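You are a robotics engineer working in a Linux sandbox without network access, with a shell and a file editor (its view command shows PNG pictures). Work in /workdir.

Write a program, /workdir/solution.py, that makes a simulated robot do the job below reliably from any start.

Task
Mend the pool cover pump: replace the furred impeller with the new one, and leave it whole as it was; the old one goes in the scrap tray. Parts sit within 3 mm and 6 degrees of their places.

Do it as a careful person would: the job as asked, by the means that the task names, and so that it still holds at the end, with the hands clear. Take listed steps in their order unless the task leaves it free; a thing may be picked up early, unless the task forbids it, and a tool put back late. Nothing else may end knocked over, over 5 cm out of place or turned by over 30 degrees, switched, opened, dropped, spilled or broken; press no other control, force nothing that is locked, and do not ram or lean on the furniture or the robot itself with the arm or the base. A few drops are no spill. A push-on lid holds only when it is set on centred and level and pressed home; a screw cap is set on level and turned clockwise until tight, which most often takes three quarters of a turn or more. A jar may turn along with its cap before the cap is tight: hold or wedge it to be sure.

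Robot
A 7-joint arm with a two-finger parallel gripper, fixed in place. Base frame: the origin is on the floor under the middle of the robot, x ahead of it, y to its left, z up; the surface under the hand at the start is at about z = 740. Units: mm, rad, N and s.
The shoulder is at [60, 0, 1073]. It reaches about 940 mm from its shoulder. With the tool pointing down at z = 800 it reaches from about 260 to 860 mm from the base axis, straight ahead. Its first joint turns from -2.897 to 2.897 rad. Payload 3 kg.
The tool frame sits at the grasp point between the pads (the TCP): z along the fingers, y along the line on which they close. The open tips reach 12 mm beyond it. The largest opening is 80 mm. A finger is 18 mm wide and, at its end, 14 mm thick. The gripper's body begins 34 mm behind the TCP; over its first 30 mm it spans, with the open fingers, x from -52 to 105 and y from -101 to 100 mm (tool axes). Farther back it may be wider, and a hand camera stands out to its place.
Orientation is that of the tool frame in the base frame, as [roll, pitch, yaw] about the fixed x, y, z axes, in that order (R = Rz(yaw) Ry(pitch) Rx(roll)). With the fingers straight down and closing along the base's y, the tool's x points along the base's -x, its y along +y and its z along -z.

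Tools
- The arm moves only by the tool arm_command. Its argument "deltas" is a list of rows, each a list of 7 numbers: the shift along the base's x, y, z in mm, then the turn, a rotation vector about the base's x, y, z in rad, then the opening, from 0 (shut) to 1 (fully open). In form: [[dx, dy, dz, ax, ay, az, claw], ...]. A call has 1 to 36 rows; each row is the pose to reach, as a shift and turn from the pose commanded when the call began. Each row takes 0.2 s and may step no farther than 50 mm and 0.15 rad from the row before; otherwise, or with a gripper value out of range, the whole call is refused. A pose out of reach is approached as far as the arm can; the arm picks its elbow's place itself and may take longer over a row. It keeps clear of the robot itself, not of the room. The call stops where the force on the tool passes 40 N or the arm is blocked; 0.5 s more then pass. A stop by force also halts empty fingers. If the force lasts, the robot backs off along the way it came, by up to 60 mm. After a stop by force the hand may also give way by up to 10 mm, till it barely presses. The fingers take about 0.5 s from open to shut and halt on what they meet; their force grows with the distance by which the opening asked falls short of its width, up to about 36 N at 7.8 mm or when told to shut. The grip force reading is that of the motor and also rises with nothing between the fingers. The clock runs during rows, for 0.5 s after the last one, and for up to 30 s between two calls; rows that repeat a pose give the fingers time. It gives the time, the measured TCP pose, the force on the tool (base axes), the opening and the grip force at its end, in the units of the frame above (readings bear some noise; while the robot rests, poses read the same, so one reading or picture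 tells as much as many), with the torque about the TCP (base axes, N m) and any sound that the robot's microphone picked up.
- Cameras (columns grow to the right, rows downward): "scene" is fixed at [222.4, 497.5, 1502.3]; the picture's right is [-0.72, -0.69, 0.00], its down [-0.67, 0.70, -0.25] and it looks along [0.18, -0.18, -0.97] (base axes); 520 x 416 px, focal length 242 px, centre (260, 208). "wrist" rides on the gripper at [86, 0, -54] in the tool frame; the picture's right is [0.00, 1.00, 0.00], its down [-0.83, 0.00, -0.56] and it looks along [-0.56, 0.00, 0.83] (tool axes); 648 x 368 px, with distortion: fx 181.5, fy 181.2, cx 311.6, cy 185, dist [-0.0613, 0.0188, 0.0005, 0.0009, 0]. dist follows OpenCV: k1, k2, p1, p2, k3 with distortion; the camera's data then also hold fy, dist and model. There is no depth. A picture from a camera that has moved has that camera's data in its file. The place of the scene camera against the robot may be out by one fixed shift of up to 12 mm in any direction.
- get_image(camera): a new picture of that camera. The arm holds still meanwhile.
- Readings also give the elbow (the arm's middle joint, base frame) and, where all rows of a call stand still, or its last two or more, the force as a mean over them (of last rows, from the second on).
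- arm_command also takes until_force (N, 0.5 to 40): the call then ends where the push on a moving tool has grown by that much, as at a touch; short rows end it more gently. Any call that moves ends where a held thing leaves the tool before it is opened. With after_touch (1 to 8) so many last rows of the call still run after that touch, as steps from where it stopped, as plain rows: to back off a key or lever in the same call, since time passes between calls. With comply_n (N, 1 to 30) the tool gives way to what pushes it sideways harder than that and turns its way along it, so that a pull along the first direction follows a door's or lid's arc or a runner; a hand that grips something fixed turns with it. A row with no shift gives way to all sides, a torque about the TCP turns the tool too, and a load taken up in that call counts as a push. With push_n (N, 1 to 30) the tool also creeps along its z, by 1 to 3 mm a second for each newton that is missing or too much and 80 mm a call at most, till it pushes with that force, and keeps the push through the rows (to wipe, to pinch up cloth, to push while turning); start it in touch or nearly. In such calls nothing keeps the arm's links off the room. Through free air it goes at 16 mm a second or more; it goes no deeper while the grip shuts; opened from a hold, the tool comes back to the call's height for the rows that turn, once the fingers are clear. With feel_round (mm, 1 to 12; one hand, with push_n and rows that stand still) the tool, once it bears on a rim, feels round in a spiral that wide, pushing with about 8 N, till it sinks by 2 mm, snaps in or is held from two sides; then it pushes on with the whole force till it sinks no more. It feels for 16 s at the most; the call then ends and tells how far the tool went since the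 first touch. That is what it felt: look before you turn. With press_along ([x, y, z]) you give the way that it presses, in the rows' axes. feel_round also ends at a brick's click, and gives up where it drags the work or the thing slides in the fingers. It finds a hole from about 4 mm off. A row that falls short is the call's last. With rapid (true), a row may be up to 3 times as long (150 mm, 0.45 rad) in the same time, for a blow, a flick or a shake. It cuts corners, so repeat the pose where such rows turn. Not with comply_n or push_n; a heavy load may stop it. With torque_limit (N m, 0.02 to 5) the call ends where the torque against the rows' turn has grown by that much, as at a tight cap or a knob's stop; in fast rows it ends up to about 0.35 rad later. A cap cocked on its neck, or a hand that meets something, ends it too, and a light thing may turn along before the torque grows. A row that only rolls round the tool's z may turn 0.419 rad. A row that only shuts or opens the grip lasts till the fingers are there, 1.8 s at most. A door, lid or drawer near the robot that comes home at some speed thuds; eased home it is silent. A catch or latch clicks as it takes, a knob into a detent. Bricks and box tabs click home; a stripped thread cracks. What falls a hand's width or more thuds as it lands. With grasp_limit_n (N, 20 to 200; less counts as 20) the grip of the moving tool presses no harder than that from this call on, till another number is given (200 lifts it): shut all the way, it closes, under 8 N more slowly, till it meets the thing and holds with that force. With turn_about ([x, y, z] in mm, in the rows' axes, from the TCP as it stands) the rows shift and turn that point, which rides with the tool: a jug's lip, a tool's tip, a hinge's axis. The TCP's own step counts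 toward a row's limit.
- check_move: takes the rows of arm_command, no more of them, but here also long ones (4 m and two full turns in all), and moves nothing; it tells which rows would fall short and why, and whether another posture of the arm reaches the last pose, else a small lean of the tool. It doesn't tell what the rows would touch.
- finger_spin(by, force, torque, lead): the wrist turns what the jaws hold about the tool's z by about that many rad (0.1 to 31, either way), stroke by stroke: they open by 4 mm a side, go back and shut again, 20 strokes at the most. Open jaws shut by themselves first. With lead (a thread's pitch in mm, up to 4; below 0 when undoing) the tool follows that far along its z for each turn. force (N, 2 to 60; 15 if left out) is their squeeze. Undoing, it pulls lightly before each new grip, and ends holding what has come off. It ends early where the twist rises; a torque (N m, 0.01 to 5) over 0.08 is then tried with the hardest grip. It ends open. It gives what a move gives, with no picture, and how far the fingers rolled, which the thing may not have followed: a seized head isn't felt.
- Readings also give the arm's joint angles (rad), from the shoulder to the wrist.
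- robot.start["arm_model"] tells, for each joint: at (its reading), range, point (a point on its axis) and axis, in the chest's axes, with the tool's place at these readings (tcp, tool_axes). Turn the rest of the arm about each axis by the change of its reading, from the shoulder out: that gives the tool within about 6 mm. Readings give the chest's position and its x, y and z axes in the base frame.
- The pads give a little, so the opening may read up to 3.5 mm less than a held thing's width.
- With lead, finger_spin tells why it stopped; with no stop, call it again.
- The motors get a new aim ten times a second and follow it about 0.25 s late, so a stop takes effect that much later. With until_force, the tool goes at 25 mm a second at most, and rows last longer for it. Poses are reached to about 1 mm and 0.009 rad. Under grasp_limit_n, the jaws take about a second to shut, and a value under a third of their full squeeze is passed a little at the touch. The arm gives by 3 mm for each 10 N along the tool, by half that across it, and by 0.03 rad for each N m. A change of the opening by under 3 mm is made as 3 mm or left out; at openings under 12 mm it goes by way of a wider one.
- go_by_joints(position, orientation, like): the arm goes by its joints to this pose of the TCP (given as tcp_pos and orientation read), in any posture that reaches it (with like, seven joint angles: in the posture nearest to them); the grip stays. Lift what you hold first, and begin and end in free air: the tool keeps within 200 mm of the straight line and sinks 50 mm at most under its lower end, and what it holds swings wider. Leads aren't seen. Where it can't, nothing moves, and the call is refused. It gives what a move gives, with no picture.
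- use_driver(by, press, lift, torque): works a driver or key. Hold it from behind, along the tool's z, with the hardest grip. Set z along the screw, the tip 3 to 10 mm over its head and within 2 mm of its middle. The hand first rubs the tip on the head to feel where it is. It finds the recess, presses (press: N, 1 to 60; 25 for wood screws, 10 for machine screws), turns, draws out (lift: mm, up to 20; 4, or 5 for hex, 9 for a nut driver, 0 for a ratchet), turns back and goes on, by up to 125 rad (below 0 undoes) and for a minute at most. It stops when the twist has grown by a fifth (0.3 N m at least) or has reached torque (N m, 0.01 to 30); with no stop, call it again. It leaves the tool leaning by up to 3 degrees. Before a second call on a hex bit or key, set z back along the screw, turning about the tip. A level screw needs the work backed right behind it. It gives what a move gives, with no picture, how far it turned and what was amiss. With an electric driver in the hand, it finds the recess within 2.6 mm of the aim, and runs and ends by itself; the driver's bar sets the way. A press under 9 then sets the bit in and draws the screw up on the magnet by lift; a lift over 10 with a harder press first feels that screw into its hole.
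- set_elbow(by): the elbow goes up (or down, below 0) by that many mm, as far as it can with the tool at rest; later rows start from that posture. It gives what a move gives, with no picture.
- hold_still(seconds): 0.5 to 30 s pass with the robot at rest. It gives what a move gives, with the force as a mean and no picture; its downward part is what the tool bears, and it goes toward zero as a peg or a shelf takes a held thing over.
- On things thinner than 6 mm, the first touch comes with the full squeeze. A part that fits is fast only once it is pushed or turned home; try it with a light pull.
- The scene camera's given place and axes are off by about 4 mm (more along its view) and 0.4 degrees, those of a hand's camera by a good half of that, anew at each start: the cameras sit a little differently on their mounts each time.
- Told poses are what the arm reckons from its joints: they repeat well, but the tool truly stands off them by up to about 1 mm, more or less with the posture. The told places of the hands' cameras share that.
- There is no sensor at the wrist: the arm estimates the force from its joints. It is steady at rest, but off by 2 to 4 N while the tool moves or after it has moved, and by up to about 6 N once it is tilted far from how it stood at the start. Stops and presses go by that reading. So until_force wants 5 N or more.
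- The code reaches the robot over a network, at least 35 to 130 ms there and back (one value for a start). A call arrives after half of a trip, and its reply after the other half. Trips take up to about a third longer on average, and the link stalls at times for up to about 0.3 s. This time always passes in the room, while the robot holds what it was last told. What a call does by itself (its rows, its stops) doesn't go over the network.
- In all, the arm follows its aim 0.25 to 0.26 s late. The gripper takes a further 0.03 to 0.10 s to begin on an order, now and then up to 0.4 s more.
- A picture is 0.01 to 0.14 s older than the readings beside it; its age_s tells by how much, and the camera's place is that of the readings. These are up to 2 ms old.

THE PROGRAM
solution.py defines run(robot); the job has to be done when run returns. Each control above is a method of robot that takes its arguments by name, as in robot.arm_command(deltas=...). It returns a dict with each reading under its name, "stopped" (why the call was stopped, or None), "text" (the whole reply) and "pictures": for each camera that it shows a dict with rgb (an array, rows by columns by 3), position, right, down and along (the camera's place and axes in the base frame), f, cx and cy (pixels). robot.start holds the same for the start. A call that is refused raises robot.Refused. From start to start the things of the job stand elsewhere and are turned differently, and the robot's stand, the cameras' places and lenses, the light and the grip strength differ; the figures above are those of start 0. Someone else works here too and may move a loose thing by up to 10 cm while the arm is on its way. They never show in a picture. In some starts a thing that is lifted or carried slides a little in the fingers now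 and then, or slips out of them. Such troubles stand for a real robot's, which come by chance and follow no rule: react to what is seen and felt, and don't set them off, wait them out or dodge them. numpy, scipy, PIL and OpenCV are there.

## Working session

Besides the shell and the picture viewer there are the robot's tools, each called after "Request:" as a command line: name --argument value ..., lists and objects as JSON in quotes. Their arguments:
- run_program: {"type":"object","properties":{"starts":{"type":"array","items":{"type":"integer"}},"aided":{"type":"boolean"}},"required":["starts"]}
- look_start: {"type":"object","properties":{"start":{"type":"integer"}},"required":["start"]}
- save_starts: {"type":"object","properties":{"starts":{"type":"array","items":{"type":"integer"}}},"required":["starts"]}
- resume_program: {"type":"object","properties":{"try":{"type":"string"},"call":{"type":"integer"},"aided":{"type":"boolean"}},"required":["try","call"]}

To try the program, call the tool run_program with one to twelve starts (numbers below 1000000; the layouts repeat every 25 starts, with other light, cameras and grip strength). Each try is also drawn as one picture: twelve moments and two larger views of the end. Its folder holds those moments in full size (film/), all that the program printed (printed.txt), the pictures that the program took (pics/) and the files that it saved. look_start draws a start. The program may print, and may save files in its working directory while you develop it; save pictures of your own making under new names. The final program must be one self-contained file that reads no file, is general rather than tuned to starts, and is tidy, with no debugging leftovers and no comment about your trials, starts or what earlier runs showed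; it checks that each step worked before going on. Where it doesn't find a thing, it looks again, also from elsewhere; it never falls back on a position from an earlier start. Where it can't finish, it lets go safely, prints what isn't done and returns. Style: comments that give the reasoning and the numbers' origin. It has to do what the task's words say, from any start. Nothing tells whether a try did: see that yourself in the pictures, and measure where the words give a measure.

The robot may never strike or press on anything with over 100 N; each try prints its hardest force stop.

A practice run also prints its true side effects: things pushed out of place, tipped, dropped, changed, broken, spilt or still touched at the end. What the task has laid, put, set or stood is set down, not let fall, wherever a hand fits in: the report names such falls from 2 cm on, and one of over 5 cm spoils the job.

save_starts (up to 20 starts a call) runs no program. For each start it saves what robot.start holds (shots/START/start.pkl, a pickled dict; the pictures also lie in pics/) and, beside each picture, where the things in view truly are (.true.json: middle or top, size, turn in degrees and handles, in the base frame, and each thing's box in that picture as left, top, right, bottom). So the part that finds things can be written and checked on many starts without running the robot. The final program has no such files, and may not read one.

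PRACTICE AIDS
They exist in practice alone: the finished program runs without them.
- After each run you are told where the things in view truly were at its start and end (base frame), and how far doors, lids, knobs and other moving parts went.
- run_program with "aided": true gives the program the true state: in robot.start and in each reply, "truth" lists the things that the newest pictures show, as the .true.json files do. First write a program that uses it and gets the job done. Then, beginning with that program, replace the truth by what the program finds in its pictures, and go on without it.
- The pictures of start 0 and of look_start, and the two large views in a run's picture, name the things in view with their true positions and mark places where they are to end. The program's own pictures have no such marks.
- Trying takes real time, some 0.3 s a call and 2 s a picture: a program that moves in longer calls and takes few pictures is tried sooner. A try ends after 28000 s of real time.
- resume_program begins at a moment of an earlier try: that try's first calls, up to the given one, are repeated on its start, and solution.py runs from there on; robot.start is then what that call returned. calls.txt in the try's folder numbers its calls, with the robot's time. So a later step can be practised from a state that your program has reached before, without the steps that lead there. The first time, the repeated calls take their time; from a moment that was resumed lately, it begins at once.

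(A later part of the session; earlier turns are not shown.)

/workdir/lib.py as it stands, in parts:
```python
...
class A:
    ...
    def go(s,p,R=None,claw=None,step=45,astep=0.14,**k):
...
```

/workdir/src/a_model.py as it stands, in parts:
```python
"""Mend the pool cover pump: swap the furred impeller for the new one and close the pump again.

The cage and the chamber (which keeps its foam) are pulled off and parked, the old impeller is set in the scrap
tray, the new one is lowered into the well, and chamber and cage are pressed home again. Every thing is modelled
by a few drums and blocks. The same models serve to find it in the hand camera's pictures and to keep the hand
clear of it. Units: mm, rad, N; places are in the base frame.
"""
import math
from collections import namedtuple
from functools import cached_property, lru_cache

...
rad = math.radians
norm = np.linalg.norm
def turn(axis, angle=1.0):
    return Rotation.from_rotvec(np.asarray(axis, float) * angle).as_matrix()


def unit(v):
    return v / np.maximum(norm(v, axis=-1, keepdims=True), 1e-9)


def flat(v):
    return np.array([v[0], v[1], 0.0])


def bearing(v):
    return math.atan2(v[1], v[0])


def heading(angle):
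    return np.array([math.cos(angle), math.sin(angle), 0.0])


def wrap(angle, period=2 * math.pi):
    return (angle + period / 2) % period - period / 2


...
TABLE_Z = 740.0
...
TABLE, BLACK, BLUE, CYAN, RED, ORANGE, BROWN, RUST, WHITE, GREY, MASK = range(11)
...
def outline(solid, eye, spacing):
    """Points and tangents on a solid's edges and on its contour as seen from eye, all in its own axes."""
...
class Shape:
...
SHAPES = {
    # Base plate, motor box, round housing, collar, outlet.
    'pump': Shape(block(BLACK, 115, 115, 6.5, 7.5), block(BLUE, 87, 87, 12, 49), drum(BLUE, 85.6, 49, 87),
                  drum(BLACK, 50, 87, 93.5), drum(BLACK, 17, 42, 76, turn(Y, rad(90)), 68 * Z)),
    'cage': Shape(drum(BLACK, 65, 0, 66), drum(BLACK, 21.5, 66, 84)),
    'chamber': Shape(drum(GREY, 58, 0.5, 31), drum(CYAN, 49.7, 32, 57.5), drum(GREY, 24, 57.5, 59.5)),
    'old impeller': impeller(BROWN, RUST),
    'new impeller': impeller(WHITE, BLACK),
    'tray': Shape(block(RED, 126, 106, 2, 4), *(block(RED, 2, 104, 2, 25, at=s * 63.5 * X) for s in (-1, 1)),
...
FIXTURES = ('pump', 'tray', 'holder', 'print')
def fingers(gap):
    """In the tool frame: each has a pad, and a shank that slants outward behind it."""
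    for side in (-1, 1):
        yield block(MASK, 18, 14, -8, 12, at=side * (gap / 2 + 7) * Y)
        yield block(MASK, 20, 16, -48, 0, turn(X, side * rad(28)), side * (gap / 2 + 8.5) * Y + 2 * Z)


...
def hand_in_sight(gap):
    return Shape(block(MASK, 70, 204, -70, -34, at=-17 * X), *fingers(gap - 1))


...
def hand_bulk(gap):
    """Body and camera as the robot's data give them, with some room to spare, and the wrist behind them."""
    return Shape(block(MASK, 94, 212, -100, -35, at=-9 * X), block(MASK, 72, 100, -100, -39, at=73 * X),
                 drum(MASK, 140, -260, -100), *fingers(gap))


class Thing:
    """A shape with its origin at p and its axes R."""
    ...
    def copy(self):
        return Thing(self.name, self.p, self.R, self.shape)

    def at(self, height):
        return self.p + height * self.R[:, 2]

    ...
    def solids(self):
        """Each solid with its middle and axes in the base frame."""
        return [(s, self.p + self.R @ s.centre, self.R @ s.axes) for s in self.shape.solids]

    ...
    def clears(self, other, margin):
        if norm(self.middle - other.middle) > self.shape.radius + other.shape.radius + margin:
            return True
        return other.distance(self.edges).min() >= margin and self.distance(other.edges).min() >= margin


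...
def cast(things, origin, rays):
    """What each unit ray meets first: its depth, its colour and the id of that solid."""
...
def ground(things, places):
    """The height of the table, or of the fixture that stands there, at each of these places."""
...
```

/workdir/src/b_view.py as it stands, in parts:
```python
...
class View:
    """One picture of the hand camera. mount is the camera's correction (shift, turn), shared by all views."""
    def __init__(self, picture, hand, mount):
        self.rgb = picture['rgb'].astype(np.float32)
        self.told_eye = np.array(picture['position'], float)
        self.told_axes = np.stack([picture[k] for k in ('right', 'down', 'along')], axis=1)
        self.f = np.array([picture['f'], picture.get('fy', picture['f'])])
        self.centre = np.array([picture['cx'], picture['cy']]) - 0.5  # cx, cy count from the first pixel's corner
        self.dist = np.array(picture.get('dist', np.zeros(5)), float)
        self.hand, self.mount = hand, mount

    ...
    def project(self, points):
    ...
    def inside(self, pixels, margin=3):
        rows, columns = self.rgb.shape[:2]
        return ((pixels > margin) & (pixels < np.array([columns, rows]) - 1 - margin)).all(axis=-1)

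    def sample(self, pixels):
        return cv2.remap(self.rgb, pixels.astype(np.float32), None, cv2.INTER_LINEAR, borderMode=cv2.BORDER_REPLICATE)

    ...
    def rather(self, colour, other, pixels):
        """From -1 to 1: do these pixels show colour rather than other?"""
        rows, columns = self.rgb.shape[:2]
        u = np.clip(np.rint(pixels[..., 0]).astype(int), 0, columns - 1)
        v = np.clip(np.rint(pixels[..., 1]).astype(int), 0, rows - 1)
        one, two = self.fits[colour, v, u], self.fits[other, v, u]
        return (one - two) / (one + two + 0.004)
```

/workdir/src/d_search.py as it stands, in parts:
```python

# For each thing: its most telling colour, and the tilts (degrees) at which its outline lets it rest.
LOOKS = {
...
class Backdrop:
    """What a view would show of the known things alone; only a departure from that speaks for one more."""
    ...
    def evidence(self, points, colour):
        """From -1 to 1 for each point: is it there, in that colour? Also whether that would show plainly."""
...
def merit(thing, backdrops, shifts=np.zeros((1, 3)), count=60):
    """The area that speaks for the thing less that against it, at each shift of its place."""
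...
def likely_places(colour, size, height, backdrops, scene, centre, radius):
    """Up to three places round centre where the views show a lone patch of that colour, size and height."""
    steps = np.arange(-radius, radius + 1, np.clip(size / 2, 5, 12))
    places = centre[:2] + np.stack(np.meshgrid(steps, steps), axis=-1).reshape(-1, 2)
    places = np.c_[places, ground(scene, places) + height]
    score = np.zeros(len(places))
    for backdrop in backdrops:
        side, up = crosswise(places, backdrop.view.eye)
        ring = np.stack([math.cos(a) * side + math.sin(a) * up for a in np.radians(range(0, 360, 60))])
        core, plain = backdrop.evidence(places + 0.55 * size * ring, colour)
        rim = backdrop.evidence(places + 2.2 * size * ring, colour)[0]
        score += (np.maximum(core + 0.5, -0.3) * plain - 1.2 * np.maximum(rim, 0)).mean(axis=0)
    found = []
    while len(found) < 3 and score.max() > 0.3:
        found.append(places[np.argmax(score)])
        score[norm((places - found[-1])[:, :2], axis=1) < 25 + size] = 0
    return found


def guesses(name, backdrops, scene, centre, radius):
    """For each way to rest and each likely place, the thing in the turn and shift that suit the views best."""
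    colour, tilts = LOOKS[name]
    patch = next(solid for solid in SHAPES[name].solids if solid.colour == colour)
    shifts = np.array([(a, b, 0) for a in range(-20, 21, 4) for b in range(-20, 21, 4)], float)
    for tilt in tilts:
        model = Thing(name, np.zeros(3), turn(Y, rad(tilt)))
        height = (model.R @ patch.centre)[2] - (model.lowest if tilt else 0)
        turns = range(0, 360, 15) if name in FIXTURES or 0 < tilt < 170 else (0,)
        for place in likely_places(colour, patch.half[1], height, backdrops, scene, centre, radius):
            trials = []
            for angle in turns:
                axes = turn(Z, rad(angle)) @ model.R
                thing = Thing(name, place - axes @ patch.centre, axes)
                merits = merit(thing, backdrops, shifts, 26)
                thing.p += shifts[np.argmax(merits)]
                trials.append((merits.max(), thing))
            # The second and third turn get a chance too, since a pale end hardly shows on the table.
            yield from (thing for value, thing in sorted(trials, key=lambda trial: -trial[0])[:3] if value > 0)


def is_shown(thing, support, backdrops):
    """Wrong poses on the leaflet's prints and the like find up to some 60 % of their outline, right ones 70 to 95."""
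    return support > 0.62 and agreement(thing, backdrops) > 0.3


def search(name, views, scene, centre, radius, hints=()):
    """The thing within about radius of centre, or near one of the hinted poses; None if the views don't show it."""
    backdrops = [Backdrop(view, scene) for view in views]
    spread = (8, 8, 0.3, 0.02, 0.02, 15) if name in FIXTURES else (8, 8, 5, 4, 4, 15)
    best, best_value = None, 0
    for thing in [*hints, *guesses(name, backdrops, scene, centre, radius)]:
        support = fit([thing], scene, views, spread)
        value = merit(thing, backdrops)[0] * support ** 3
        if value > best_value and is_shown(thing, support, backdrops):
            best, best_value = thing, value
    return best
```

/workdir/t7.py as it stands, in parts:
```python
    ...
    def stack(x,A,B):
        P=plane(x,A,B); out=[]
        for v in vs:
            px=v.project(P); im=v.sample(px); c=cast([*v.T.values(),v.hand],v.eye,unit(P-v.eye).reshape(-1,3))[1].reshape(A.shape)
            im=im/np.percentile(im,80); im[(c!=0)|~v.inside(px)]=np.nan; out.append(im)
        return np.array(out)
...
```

View /tmp/m.png

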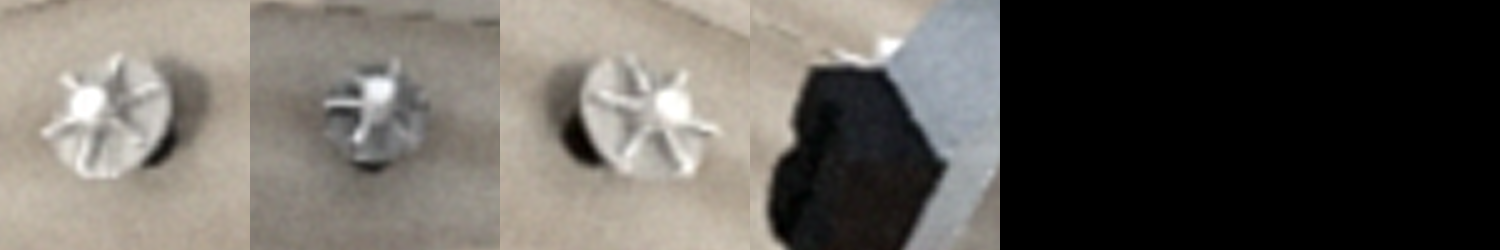

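```bash
cd /workdir; export OMP_NUM_THREADS=1 OPENBLAS_NUM_THREADS=1; python - <<'E'
s=open('src/d_search.py').read()
a=s.index('# For each thing: its most'); b=s.index('PALE =')
s=s[:a]+'''# For each thing: the colours that tell it from afar, and the tilts (degrees) at which its outline lets it rest.
LOOKS = {
    'pump': ((BLUE,), (0,)), 'tray': ((RED,), (0,)), 'holder': ((ORANGE,), (0,)), 'print': ((BLACK,), (0,)),
    'cage': ((BLACK,), (0, 90, 140, 180)), 'chamber': ((CYAN,), (0, 94, 176)),
    'old impeller': ((BROWN,), (0, 74, 150)), 'new impeller': ((BLACK, WHITE), (0, 74, 150)),
}
'''+s[b:]
s=s.replace("core, plain = backdrop.evidence(places + 0.55 * size * ring, colour)","core = backdrop.evidence(places + 0.55 * size * ring, colour)[0]")
s=s.replace("np.maximum(core + 0.5, -0.3) * plain","np.maximum(core + 0.5, -0.3) * (core != 0)")
a=s.index('def guesses'); b=s.index('def is_shown')
s=s[:a]+'''def guesses(like, backdrops, scene, centre, radius):
    """For each way to rest and each likely place, the thing in the turn and shift that suit the views best."""
    shifts = np.array([(a, b, 0) for a in range(-20, 21, 4) for b in range(-20, 21, 4)], float)
    for colour, tilt in itertools.product(*LOOKS[like.name]):
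        patch = next(solid for solid in like.shape.solids if solid.colour == colour)
        model = Thing(like.name, np.zeros(3), turn(Y, rad(tilt)), like.shape)
        height = (model.R @ patch.centre)[2] - (model.lowest if tilt else 0)
        turns = range(0, 360, 15) if like.name in FIXTURES or 0 < tilt < 170 else (0,)
        for place in likely_places(colour, patch.half[1], height, backdrops, scene, centre, radius):
            trials = []
            for angle in turns:
                axes = turn(Z, rad(angle)) @ model.R
                thing = Thing(like.name, place - axes @ patch.centre, axes, like.shape)
                merits = merit(thing, backdrops, shifts, 26)
                thing.p += shifts[np.argmax(merits)]
                trials.append((merits.max(), thing))
            # The second and third best get a chance too, since a pale end hardly shows on the table.
            yield from (thing for value, thing in sorted(trials, key=lambda trial: -trial[0])[:3] if value > 0)


'''+s[b:]
s=s.replace("def search(name, views","def search(like, views").replace("if name in FIXTURES else (8","if like.name in FIXTURES else (8").replace("*guesses(name,","*guesses(like,").replace("fit([thing],","fit(thing,")
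s=s.replace('"""The thing within about','"""A thing like this within about')
open('src/d_search.py','w').write(s)
s=open('src/a_model.py').read()
s=s.replace("import math\n","import itertools\nimport math\n")
open('src/a_model.py','w').write(s)
E
cat > src/c_fit.py <<'E'


def find_edges(view, thing, scene, span):
    """Seek the thing's colour borders in the picture, up to span pixels to either side of where they should be.

    Gives, for each point on them: its place, the direction across the border (scaled to pixels per mm), how many
    pixels that way the border was found, and how clearly (0 to 1).
    """
    eye, pieces = view.eye, []
    for solid, centre, axes in thing.solids():
        local, along = outline(solid, (eye - centre) @ axes, 2.5 * norm(centre - eye) / view.f[0])
        pieces.append((centre + local @ axes.T, along @ axes.T, np.full(len(local), id(solid))))
    points, tangents, owners = (np.concatenate(column) for column in zip(*pieces))
    distance, pixels = norm(points - eye, axis=1), view.project(points)

    # A border counts if its solid shows on just one side of it, with another colour on the other side.
    across = unit(np.cross(tangents, points - eye))
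    nudge = across * (1.3 * distance / view.f[0])[:, None]
    (depth_a, colour_a, owner_a), (depth_b, colour_b, owner_b) = (
        cast([thing, *scene, view.hand], eye, unit(points + s * nudge - eye)) for s in (-1, 1))
    mine = owner_a == owners
    own, other = np.where(mine, colour_a, colour_b), np.where(mine, colour_b, colour_a)
    across = np.where(mine[:, None], across, -across)
    keep = ((mine != (owner_b == owners)) & (own != other) & view.inside(pixels, span + 2)
            & (np.minimum(depth_a, depth_b) > distance - 14))
    # Against the leaflet a border is as good as against the table, but not against the fingers.
    keep &= ~np.isin(np.where(mine, owner_b, owner_a), [id(solid) for solid in view.hand.shape.solids])
    other = np.where(other == MASK, TABLE, other)
    points, tangents, across, own, other, pixels = (a[keep] for a in (points, tangents, across, own, other, pixels))
    if not len(points):
        return points, across, np.zeros(0), np.zeros(0)

    lengthwise = unit(view.project(points + 0.1 * tangents) - pixels)
    outward = (view.project(points + 0.1 * across) - pixels) / 0.1
    outward -= lengthwise * (outward * lengthwise).sum(axis=1, keepdims=True)
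    offsets = np.arange(-span - 2, span + 2.1, 0.5)
    line = pixels[:, None] + unit(outward)[:, None] * offsets[:, None]
    profile = sum(view.sample(line + k * lengthwise[:, None]) for k in (-1, 0, 1)) / 3
    slope = norm(profile[:, 6:-2] - profile[:, 2:-6], axis=-1)
    suits, offsets = view.rather(own[:, None], other[:, None], line), offsets[4:-4]
    # Of the slope's peaks, take the one that is steep, near, and has the right colours 2 pixels to either side.
    score = slope * (1.25 + suits[:, :-8]) * (1.25 - suits[:, 8:]) * np.exp(-(offsets / (1.2 * span)) ** 2)
    score *= np.pad((slope[:, 1:-1] >= slope[:, :-2]) & (slope[:, 1:-1] > slope[:, 2:]), ((0, 0), (1, 1)))
    rows, best = np.arange(len(points)), np.maximum(np.argmax(score, axis=1), 1)
    before, top, after = (slope[rows, best + k] for k in (-1, 0, 1))
    found = offsets[best] + np.clip(0.25 * (before - after) / np.minimum(before - 2 * top + after, -1e-6), -0.5, 0.5)
    return points, across * norm(outward, axis=1)[:, None], found, score[rows, best] / (score[rows, best] + 50)


def fit(thing, scene, views, spread, spans=(6, 4, 3, 2), calibrate=False):
    """Move the thing till its outline lies on the pictures' edges; gives the share of the outline that was found.

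    spread tells how far its pose may be off: mm along, then degrees about x, y and z. With calibrate, the camera's
    mount (off by some 2.5 mm and 0.25 degrees, says the robot's data) is fitted along with it.
    """
    size, mount = 12 if calibrate else 6, views[0].mount
    stiffness = np.r_[spread[:3], np.radians(spread[3:]), [2.5] * 3, [rad(0.25)] * 3][:size] ** -2.0
    total, support = np.r_[np.zeros(6), mount], 0.0
    for span in spans:
        pivot, pieces = thing.middle, []
        for view in views:
            points, across, found, clear = find_edges(view, thing, scene, span)
            pieces.append((np.hstack([across, np.cross(points - pivot, across), -across @ view.axes,
                                      -np.cross(points - view.eye, across) @ view.axes])[:, :size], found, clear))
        rows, found, clear = (np.concatenate(column) for column in zip(*pieces))
        if len(found) < 12:
            return 0.0
        step = np.zeros(size)
        for tolerance in np.geomspace(span / 2, max(0.6, span / 6), 5):  # least squares that weeds out strays
            weight = clear / (1 + ((found - rows @ step) / tolerance) ** 2)
            step = np.linalg.solve(rows.T @ (rows * weight[:, None]) + np.diag(stiffness),
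                                   rows.T @ (weight * found) - stiffness * total[:size])
        total[:size] += step
        mount[:] = total[6:]
        thing.p = pivot + step[:3] + turn(step[3:6]) @ (thing.p - pivot)
        thing.R = turn(step[3:6]) @ thing.R
        support = np.mean((np.abs(found - rows @ step) < 1.2) & (clear > 0.3))
    return support


def align_vanes(thing, view):
    """Turn an impeller about its axis till the edges of its six vanes lie where the picture changes most."""
    level = np.sqrt(view.rgb.mean(axis=2) + 10)  # so that edges in the shade count as well
    change = cv2.GaussianBlur(np.hypot(cv2.Sobel(level, -1, 1, 0), cv2.Sobel(level, -1, 0, 1)), (0, 0), 0.7)
    vane = [(r, 52) for r in range(8, 21, 2)] + [(20.5, z) for z in range(43, 52, 2)] + [(14, 42), (17, 42)]
    local = np.array([r * heading(rad(a)) + z * Z for a in range(0, 360, 60) for r, z in vane])
    angles, scores = np.radians(range(-30, 30, 2)), []
    for angle in angles:
        trial = Thing(thing.name, thing.p, thing.R @ turn(Z, angle))
        points = trial.p + local @ trial.R.T
        seen = cast([trial, view.hand], view.eye, unit(points - view.eye))[0] > norm(points - view.eye, axis=1) - 4
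        found = cv2.remap(change, view.project(points)[None].astype(np.float32), None, cv2.INTER_LINEAR)[0]
        scores.append(found @ seen / max(seen.sum(), 1))
    thing.R = thing.R @ turn(Z, angles[np.argmax(np.roll(scores, 1) + 2 * np.array(scores) + np.roll(scores, -1))])
E
cat > src/e_arm.py <<'E'


# ------------------------------------------------------------------ the arm
SHOULDER = np.array([60.0, 0.0, 1073.0])
FULL_OPENING = 80.0


class Mishap(Exception):
    """A step went wrong; look again and have another go."""


class Stuck(Exception):
    """The job can't be finished."""


def outward(p):
    return bearing(p - SHOULDER)


def unwound(az, p):
    """az as the last joint can take it at p: its range is centred 45 degrees left of the outward direction."""
    return outward(p) + rad(45) + wrap(az - outward(p) - rad(45))


class Pose(namedtuple('Pose', 'p az lean')):
    """A tool pose with a level closing line. The camera looks along az, and lean swings the fingers that way."""

    @property
    def R(self):
        return turn(Z, self.az) @ turn(Y, -self.lean) @ np.diag([-1.0, 1.0, -1.0])

    def shifted(self, by):
        return self._replace(p=self.p + by)

    def at_height(self, z):
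        return self._replace(p=flat(self.p) + z * Z)

    def towards(self, other, share):
        return Pose(*(a + (b - a) * share for a, b in zip(self, other)))

    def hand(self, gap):
        return Thing('hand', self.p, self.R, hand_bulk(round(gap)))

    def in_reach(self):
        """By the arm's model the wrist is 207 mm behind the TCP and 88 mm off its axis; 719 mm is full stretch."""
        axis = self.R[:, 2]
        flange = self.p - 207 * axis - SHOULDER
        wrist = flange - 88 * unit(flange - axis * (flange @ axis))
        return 300 < norm(wrist) < 700 and abs(self.az - outward(self.p) - rad(45)) < rad(155)


class Arm:
    def __init__(self, robot):
        self.robot, self.state = robot, robot.start
        self.opening = self.gap

    @property
    def p(self):
        return np.array(self.state['tcp_pos'], float)

    @property
    def R(self):
        return Rotation.from_euler('xyz', self.state['orientation']).as_matrix()

    @property
    def pose(self):
        az = unwound(bearing(self.R[:, 1]) - rad(90), self.p)
        return Pose(self.p, az, math.atan2(self.R[:, 2] @ heading(az), -self.R[2, 2]))

    @property
    def gap(self):
        return float(self.state['finger_gap'])

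    @property
    def push(self):
        """How hard the tool presses down; below 0 when it pulls up."""
        return self.state['ft_force'][2]

    def heard(self, sound):
        return any('heard' in line and sound in line for line in self.state['text'].splitlines())

    def row(self, shift, rotation=(0, 0, 0)):
        return [float(value) for value in (*shift, *rotation, min(self.opening / FULL_OPENING, 1))]

    def rows(self, poses):
        return [self.row(pose.p - self.p, Rotation.from_matrix(pose.R @ self.R.T).as_rotvec()) for pose in poses]

    def send(self, rows, **limits):
        """Run the rows; False if the call was cut short."""
        self.state = self.robot.arm_command(deltas=rows, **limits)
        return not self.state['stopped']

    def line(self, goal, step, **limits):
        """Go straight to goal by step mm a row; False if something stopped the tool."""
        while True:
            start = self.pose
            angle = abs(goal.az - start.az) + abs(goal.lean - start.lean)
            count = math.ceil(max(norm(goal.p - start.p) / step, angle / 0.12, 1))
            now = min(count, 36 if angle < 2.5 else 20)  # a call has 36 rows at most, and less than a half turn
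            if not self.send(self.rows(start.towards(goal, (k + 1) / count) for k in range(now)), **limits):
                return False
            if now == count:
                return True

    def move(self, goal, step=40):
        if not self.line(goal, step) or norm(self.p - goal.p) > 6:
            raise Mishap(f"the arm didn't get there ({self.state['stopped']})")

    def lower(self, z, force=6):
        """Go down to z, the last 14 mm slowly; False if the tool touched something on the way."""
        goal = self.pose.at_height(z)
        if self.p[2] > z + 18 and not self.line(goal.shifted(14 * Z), 4.5, until_force=force):
            return False
        return self.line(goal, 2, until_force=force)

    def nudge(self, up):
        """Shift the commanded height, whatever the arm has given way by."""
        count = math.ceil(abs(up) / 2)
        return self.send([self.row(up * Z * (k + 1) / count) for k in range(count)])

    def open_to(self, opening):
        self.opening = opening
        self.send([self.row((0, 0, 0))] * 3)

    def wait(self, seconds):
        self.state = self.robot.hold_still(seconds=seconds)

    def can_pass(self, poses):
        """Ask the robot whether it can go through these poses, in legs short enough to turn the right way round."""
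        path = [a.towards(b, share) for a, b in zip([self.pose, *poses], poses) for share in (1 / 3, 2 / 3, 1)]
        try:
            return 'fall short' not in self.robot.check_move(deltas=self.rows(path))['text']
        except self.robot.Refused:
            return False
E
cat > src/f_world.py <<'E'


# ------------------------------------------------------------------ knowing where things are
# Heights over the pump's foot: where each part's foot belongs, and the top of what it has to pass on its way there.
SEAT = {'old impeller': 54.5, 'new impeller': 54.5, 'chamber': 88.0, 'cage': 88.0}
ENTRY = {'old impeller': 95.0, 'new impeller': 95.0, 'chamber': 116.0, 'cage': 148.0}
BENCH = SHOULDER + 620 * heading(rad(50))  # the bench lies ahead and to the left
STANDING = (8, 8, 0.05, 0.01, 0.01, 5)  # the spread for a thing that stands on a known level
FREE = (6, 6, 5, 4, 4, 8)


class Scene:
    """What is known of the things on the bench, and the moves that keep that up to date."""

    def __init__(self, robot):
        self.robot, self.arm = robot, Arm(robot)
        self.things = {}
        self.held = None  # the part in the hand, in the tool frame
        self.fast = []  # the parts that are part of the pump, from the inside out, in the pump's frame
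        self.mount = np.zeros(6)
        self.overview = []
        picture = robot.start['pictures']['wrist']
        self.eye_on_tool = (np.array(picture['position']) - self.arm.p) @ self.arm.R
        self.axes_on_tool = self.arm.R.T @ np.stack([picture[k] for k in ('right', 'down', 'along')], axis=1)

    def others(self, name=None):
        """All known things but this one, the held part among them."""
        held = [self.carried(self.arm)] if self.held else []
        return [thing for thing in [*self.things.values(), *held] if thing.name != name]

    def carried(self, tool):
        return Thing(self.held.name, tool.p + tool.R @ self.held.p, tool.R @ self.held.R)

    def hold(self, part, tool):
        self.held = Thing(part.name, (part.p - tool.p) @ tool.R, tool.R.T @ part.R)

    def seated(self, name, yaw=0.0):
        pump = self.things['pump']
        return Thing(name, pump.at(SEAT[name]), pump.R @ turn(Z, yaw))

    def on_pump(self, part):
        return norm(flat(part.p - self.things['pump'].p)) < 22 and part.p[2] > TABLE_Z + 45 and part.tilt < rad(30)

    def reshape_pump(self):
        """The pump is seen, and moves, as one with its outermost part; that hides the inner ones."""
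        cover = [solid._replace(centre=centre, axes=axes) for part in self.fast[-1:] for solid, centre, axes in part.solids()]
        self.things['pump'].shape = Shape(*SHAPES['pump'].solids, *cover)

    def look(self):
        picture = self.robot.get_image(camera='wrist')['pictures']['wrist']
        axes = np.stack([picture[k] for k in ('right', 'down', 'along')], axis=1) @ self.axes_on_tool.T
        hand = Thing('hand', picture['position'] - axes @ self.eye_on_tool, axes, hand_in_sight(round(self.arm.gap)))
        return View(picture, hand, self.mount)

    # -------------------------------------------------------------- getting about
    def is_free(self, bodies, margin, above=TABLE_Z):
        return all(body.lowest >= above + margin and all(body.clears(thing, margin) for thing in self.things.values())
                   for body in bodies)

    def travel(self, goal):
        """Up, over and down to goal, crossing as low as is safe: what slips from the hand then falls least far."""
        start = self.arm.pose
        extent = norm(flat(goal.p - start.p)) + 120 * (abs(goal.az - start.az) + abs(goal.lean - start.lean))
        # A longer way passes over the height of any loose part (85 mm), since one may stand where I haven't seen it.
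        floor = TABLE_Z + (80 if extent > 60 else 0)
        for height in np.arange(min(start.p[2], goal.p[2]), 1100, 6):
            up, over = (pose.at_height(max(pose.p[2], height)) for pose in (start, goal))
            way = (up.towards(over, share) for share in np.linspace(0, 1, 2 + int(extent / 20)))
            if all(self.is_free([pose.hand(self.arm.gap), *([self.carried(pose)] if self.held else [])], 9, floor)
                   for pose in way):
                break
        step = 22 if self.held else 40
        if up.p[2] > start.p[2] + 1:
            self.arm.move(up, step)
        self.arm.move(over, step)
        if over.p[2] > goal.p[2] + 1:
            self.arm.move(goal, step)

    def survey(self, stations):
        """Pictures from high up, at (heading in degrees, distance, camera's turn from outward in degrees)."""
        poses = [Pose(flat(SHOULDER) + far * heading(rad(way)) + 1045 * Z, rad(way + spin), 0.0)
                 for way, far, spin in stations]
        if norm(poses[-1].p - self.arm.p) < norm(poses[0].p - self.arm.p):
            poses.reverse()
        views = []
        for pose in poses:
            self.travel(pose)
            views.append(self.look())
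        return views

    def close_views(self, place, distance):
        """Two pictures of a place from different sides, with nothing in the way if that can be had."""
        options = []
        for spin, lean, far in itertools.product(range(-100, 200, 20), (0, 15, 30), (0, 40, 80, 140)):
            pose = Pose(place, outward(place) + rad(spin), rad(lean))
            # Aim a little under the camera's axis: the fingers fill the picture's other half.
            eye = place - (distance + far) * pose.R @ unit(np.array([-0.42, 0, 0.91]))
            pose = pose._replace(p=eye - pose.R @ self.eye_on_tool)
            if pose.p[2] > TABLE_Z + 100 and pose.in_reach():
                hidden = cast(self.others(), eye, unit(place - eye)[None])[0][0] < distance + far - 35
                options.append((400 * hidden + far + lean + abs(abs(spin) - 40) / 2, pose))
        poses = []
        for _, pose in sorted(options, key=lambda option: option[0]):
            if (len(poses) < 2 and all(abs(pose.az - other.az) > rad(55) for other in poses)
                    and self.is_free([pose.hand(FULL_OPENING)], 15, TABLE_Z + 70)):
                poses.append(pose)
        views = []
        for pose in sorted(poses, key=lambda pose: abs(pose.az - self.arm.pose.az)):
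            self.travel(pose)
            views.append(self.look())
        return views or [self.look()]

    # -------------------------------------------------------------- seeing
    def keep(self, thing, views):
        """Note a thing's pose. One that nearly stands is taken to stand: that fixes its distance better."""
        scene = self.others(thing.name)
        level = ground(scene, thing.p[None])[0]
        if thing.name not in FIXTURES and thing.tilt < rad(9):
            if self.on_pump(thing):
                level = self.seated(thing.name).p[2]
            if abs(thing.p[2] - level) < 4:
                thing.p, thing.R = flat(thing.middle) + level * Z, turn(Z, thing.yaw)
                if 'impeller' in thing.name:
                    fit(thing, scene, views, STANDING[:5] + (0.01,), (3, 2))
                    align_vanes(thing, min(views, key=lambda view: norm(view.eye - thing.p)))
                fit(thing, scene, views, STANDING, (3, 2))
        self.things[thing.name] = thing

    def confirm(self, name, views):
        """Fit the thing where it should be, or else seek it within the 10 cm by which someone may have moved it."""
        known, scene = self.things[name], self.others(name)
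        thing = known.copy()
        support = fit(thing, scene, views, STANDING if name in FIXTURES else FREE)
        if not is_shown(thing, support, [Backdrop(view, scene) for view in views]):
            thing = search(known, views, scene, known.middle, 125, self.hints(name))
            if thing is None:
                return False
            if name not in FIXTURES and max(thing.tilt, known.tilt) < rad(9):
                thing.R = thing.R @ turn(Z, known.yaw - thing.yaw)  # a round part doesn't show its turn
        self.keep(thing, views)
        return True

    def hints(self, name):
        """A part that fell over the pump may be on it again, at any depth."""
        if name not in SEAT:
            return []
        seat = self.seated(name)
        return [Thing(name, seat.p + up * Z, seat.R) for up in np.arange(0, ENTRY[name] - SEAT[name] + 8, 8)]

    def find(self, name, near=None, views=()):
        """Look for a thing: in these views, then near that place, then from ever more sides."""
        like = self.things.pop(name, None) or Thing(name, BENCH)
        rounds = [lambda: views, lambda: [] if near is None else self.close_views(flat(near) + (TABLE_Z + 30) * Z, 270),
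                  *(partial(self.survey, stations) for stations in SURVEYS)]
        for take in rounds:
            wide = take()
            thing = wide and search(like, wide, self.others(), BENCH, 430, self.hints(name))
            if thing:
                close = self.close_views(thing.middle, 2 * like.shape.radius + 100)
                thing = search(like, close, self.others(), thing.middle, 50, [thing, *self.hints(name)])
                if thing:
                    return self.keep(thing, close)
        raise Stuck(f"I can't find the {name}")

    def update(self, name, view):
        """Bring a thing's pose up to date from this view; False if the hand had to go looking for it."""
        if self.confirm(name, [view]):
            return True
        if self.held:
            if self.confirm(name, self.close_views(self.things[name].middle, 330)):
                return False
            raise Mishap(f"I can't see the {name}")
        self.find(name, self.things[name].middle)
        return False

    def take_stock(self):
        """Find everything, and the camera's true place on the hand."""
        self.fast = [Thing(name, SEAT[name] * Z) for name in ('old impeller', 'chamber', 'cage')]
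        self.things['pump'] = Thing('pump', BENCH)
        self.reshape_pump()
        like = self.things.pop('pump')
        for stations in SURVEYS:
            self.overview = self.survey(stations)
            pump = search(like, self.overview, [], BENCH, 430)
            if pump:
                break
        else:
            raise Stuck("I can't find the pump")
        self.things['pump'] = pump

        # With only the last joint turning, an error of the mount makes the pump seem to circle; that tells it.
        over = flat(SHOULDER) + min(norm(flat(pump.p - SHOULDER)), 740) * heading(outward(pump.p)) + 965 * Z
        views = []
        for spin in (-85, 0, 90, 180):
            self.travel(Pose(over, outward(over) + rad(spin), 0.0))
            views.append(self.look())
        quarters = [Thing('pump', pump.p, pump.R @ turn(Z, rad(a)), pump.shape) for a in range(0, 360, 90)]
        pump = search(like, views, [], pump.p, 125, quarters)
        if pump is None or fit(pump, [], views, (8, 8, 0.7, 0.05, 0.05, 5), (5, 3, 2, 2), calibrate=True) < 0.62:
            self.mount[:] = 0
            raise Mishap("the pump wasn't where I saw it")
        self.things['pump'] = pump

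        self.overview += views
        mark = search(Thing('print', BENCH), self.overview, self.others(), BENCH + 250 * heading(outward(BENCH)), 400)
        if mark:
            self.things['leaflet'] = Thing('leaflet', mark.p, mark.R)
        for name in ('tray', 'holder', 'new impeller'):
            thing = search(Thing(name, BENCH), self.overview, self.others(), BENCH, 430)
            if thing:
                self.keep(thing, self.overview)
            elif name != 'holder':  # the holder is only an obstacle
                self.find(name)


SURVEYS = (((25, 420, 0), (50, 400, 0), (75, 420, 0)),
           ((25, 680, 90), (50, 700, 170), (75, 680, -90)),
           ((0, 400, 20), (50, 330, 0), (100, 400, -20)))
E
sed -i 's/from functools import cached_property, lru_cache/from functools import cached_property, lru_cache, partial/' src/a_model.py
```

```text
(no output)
```

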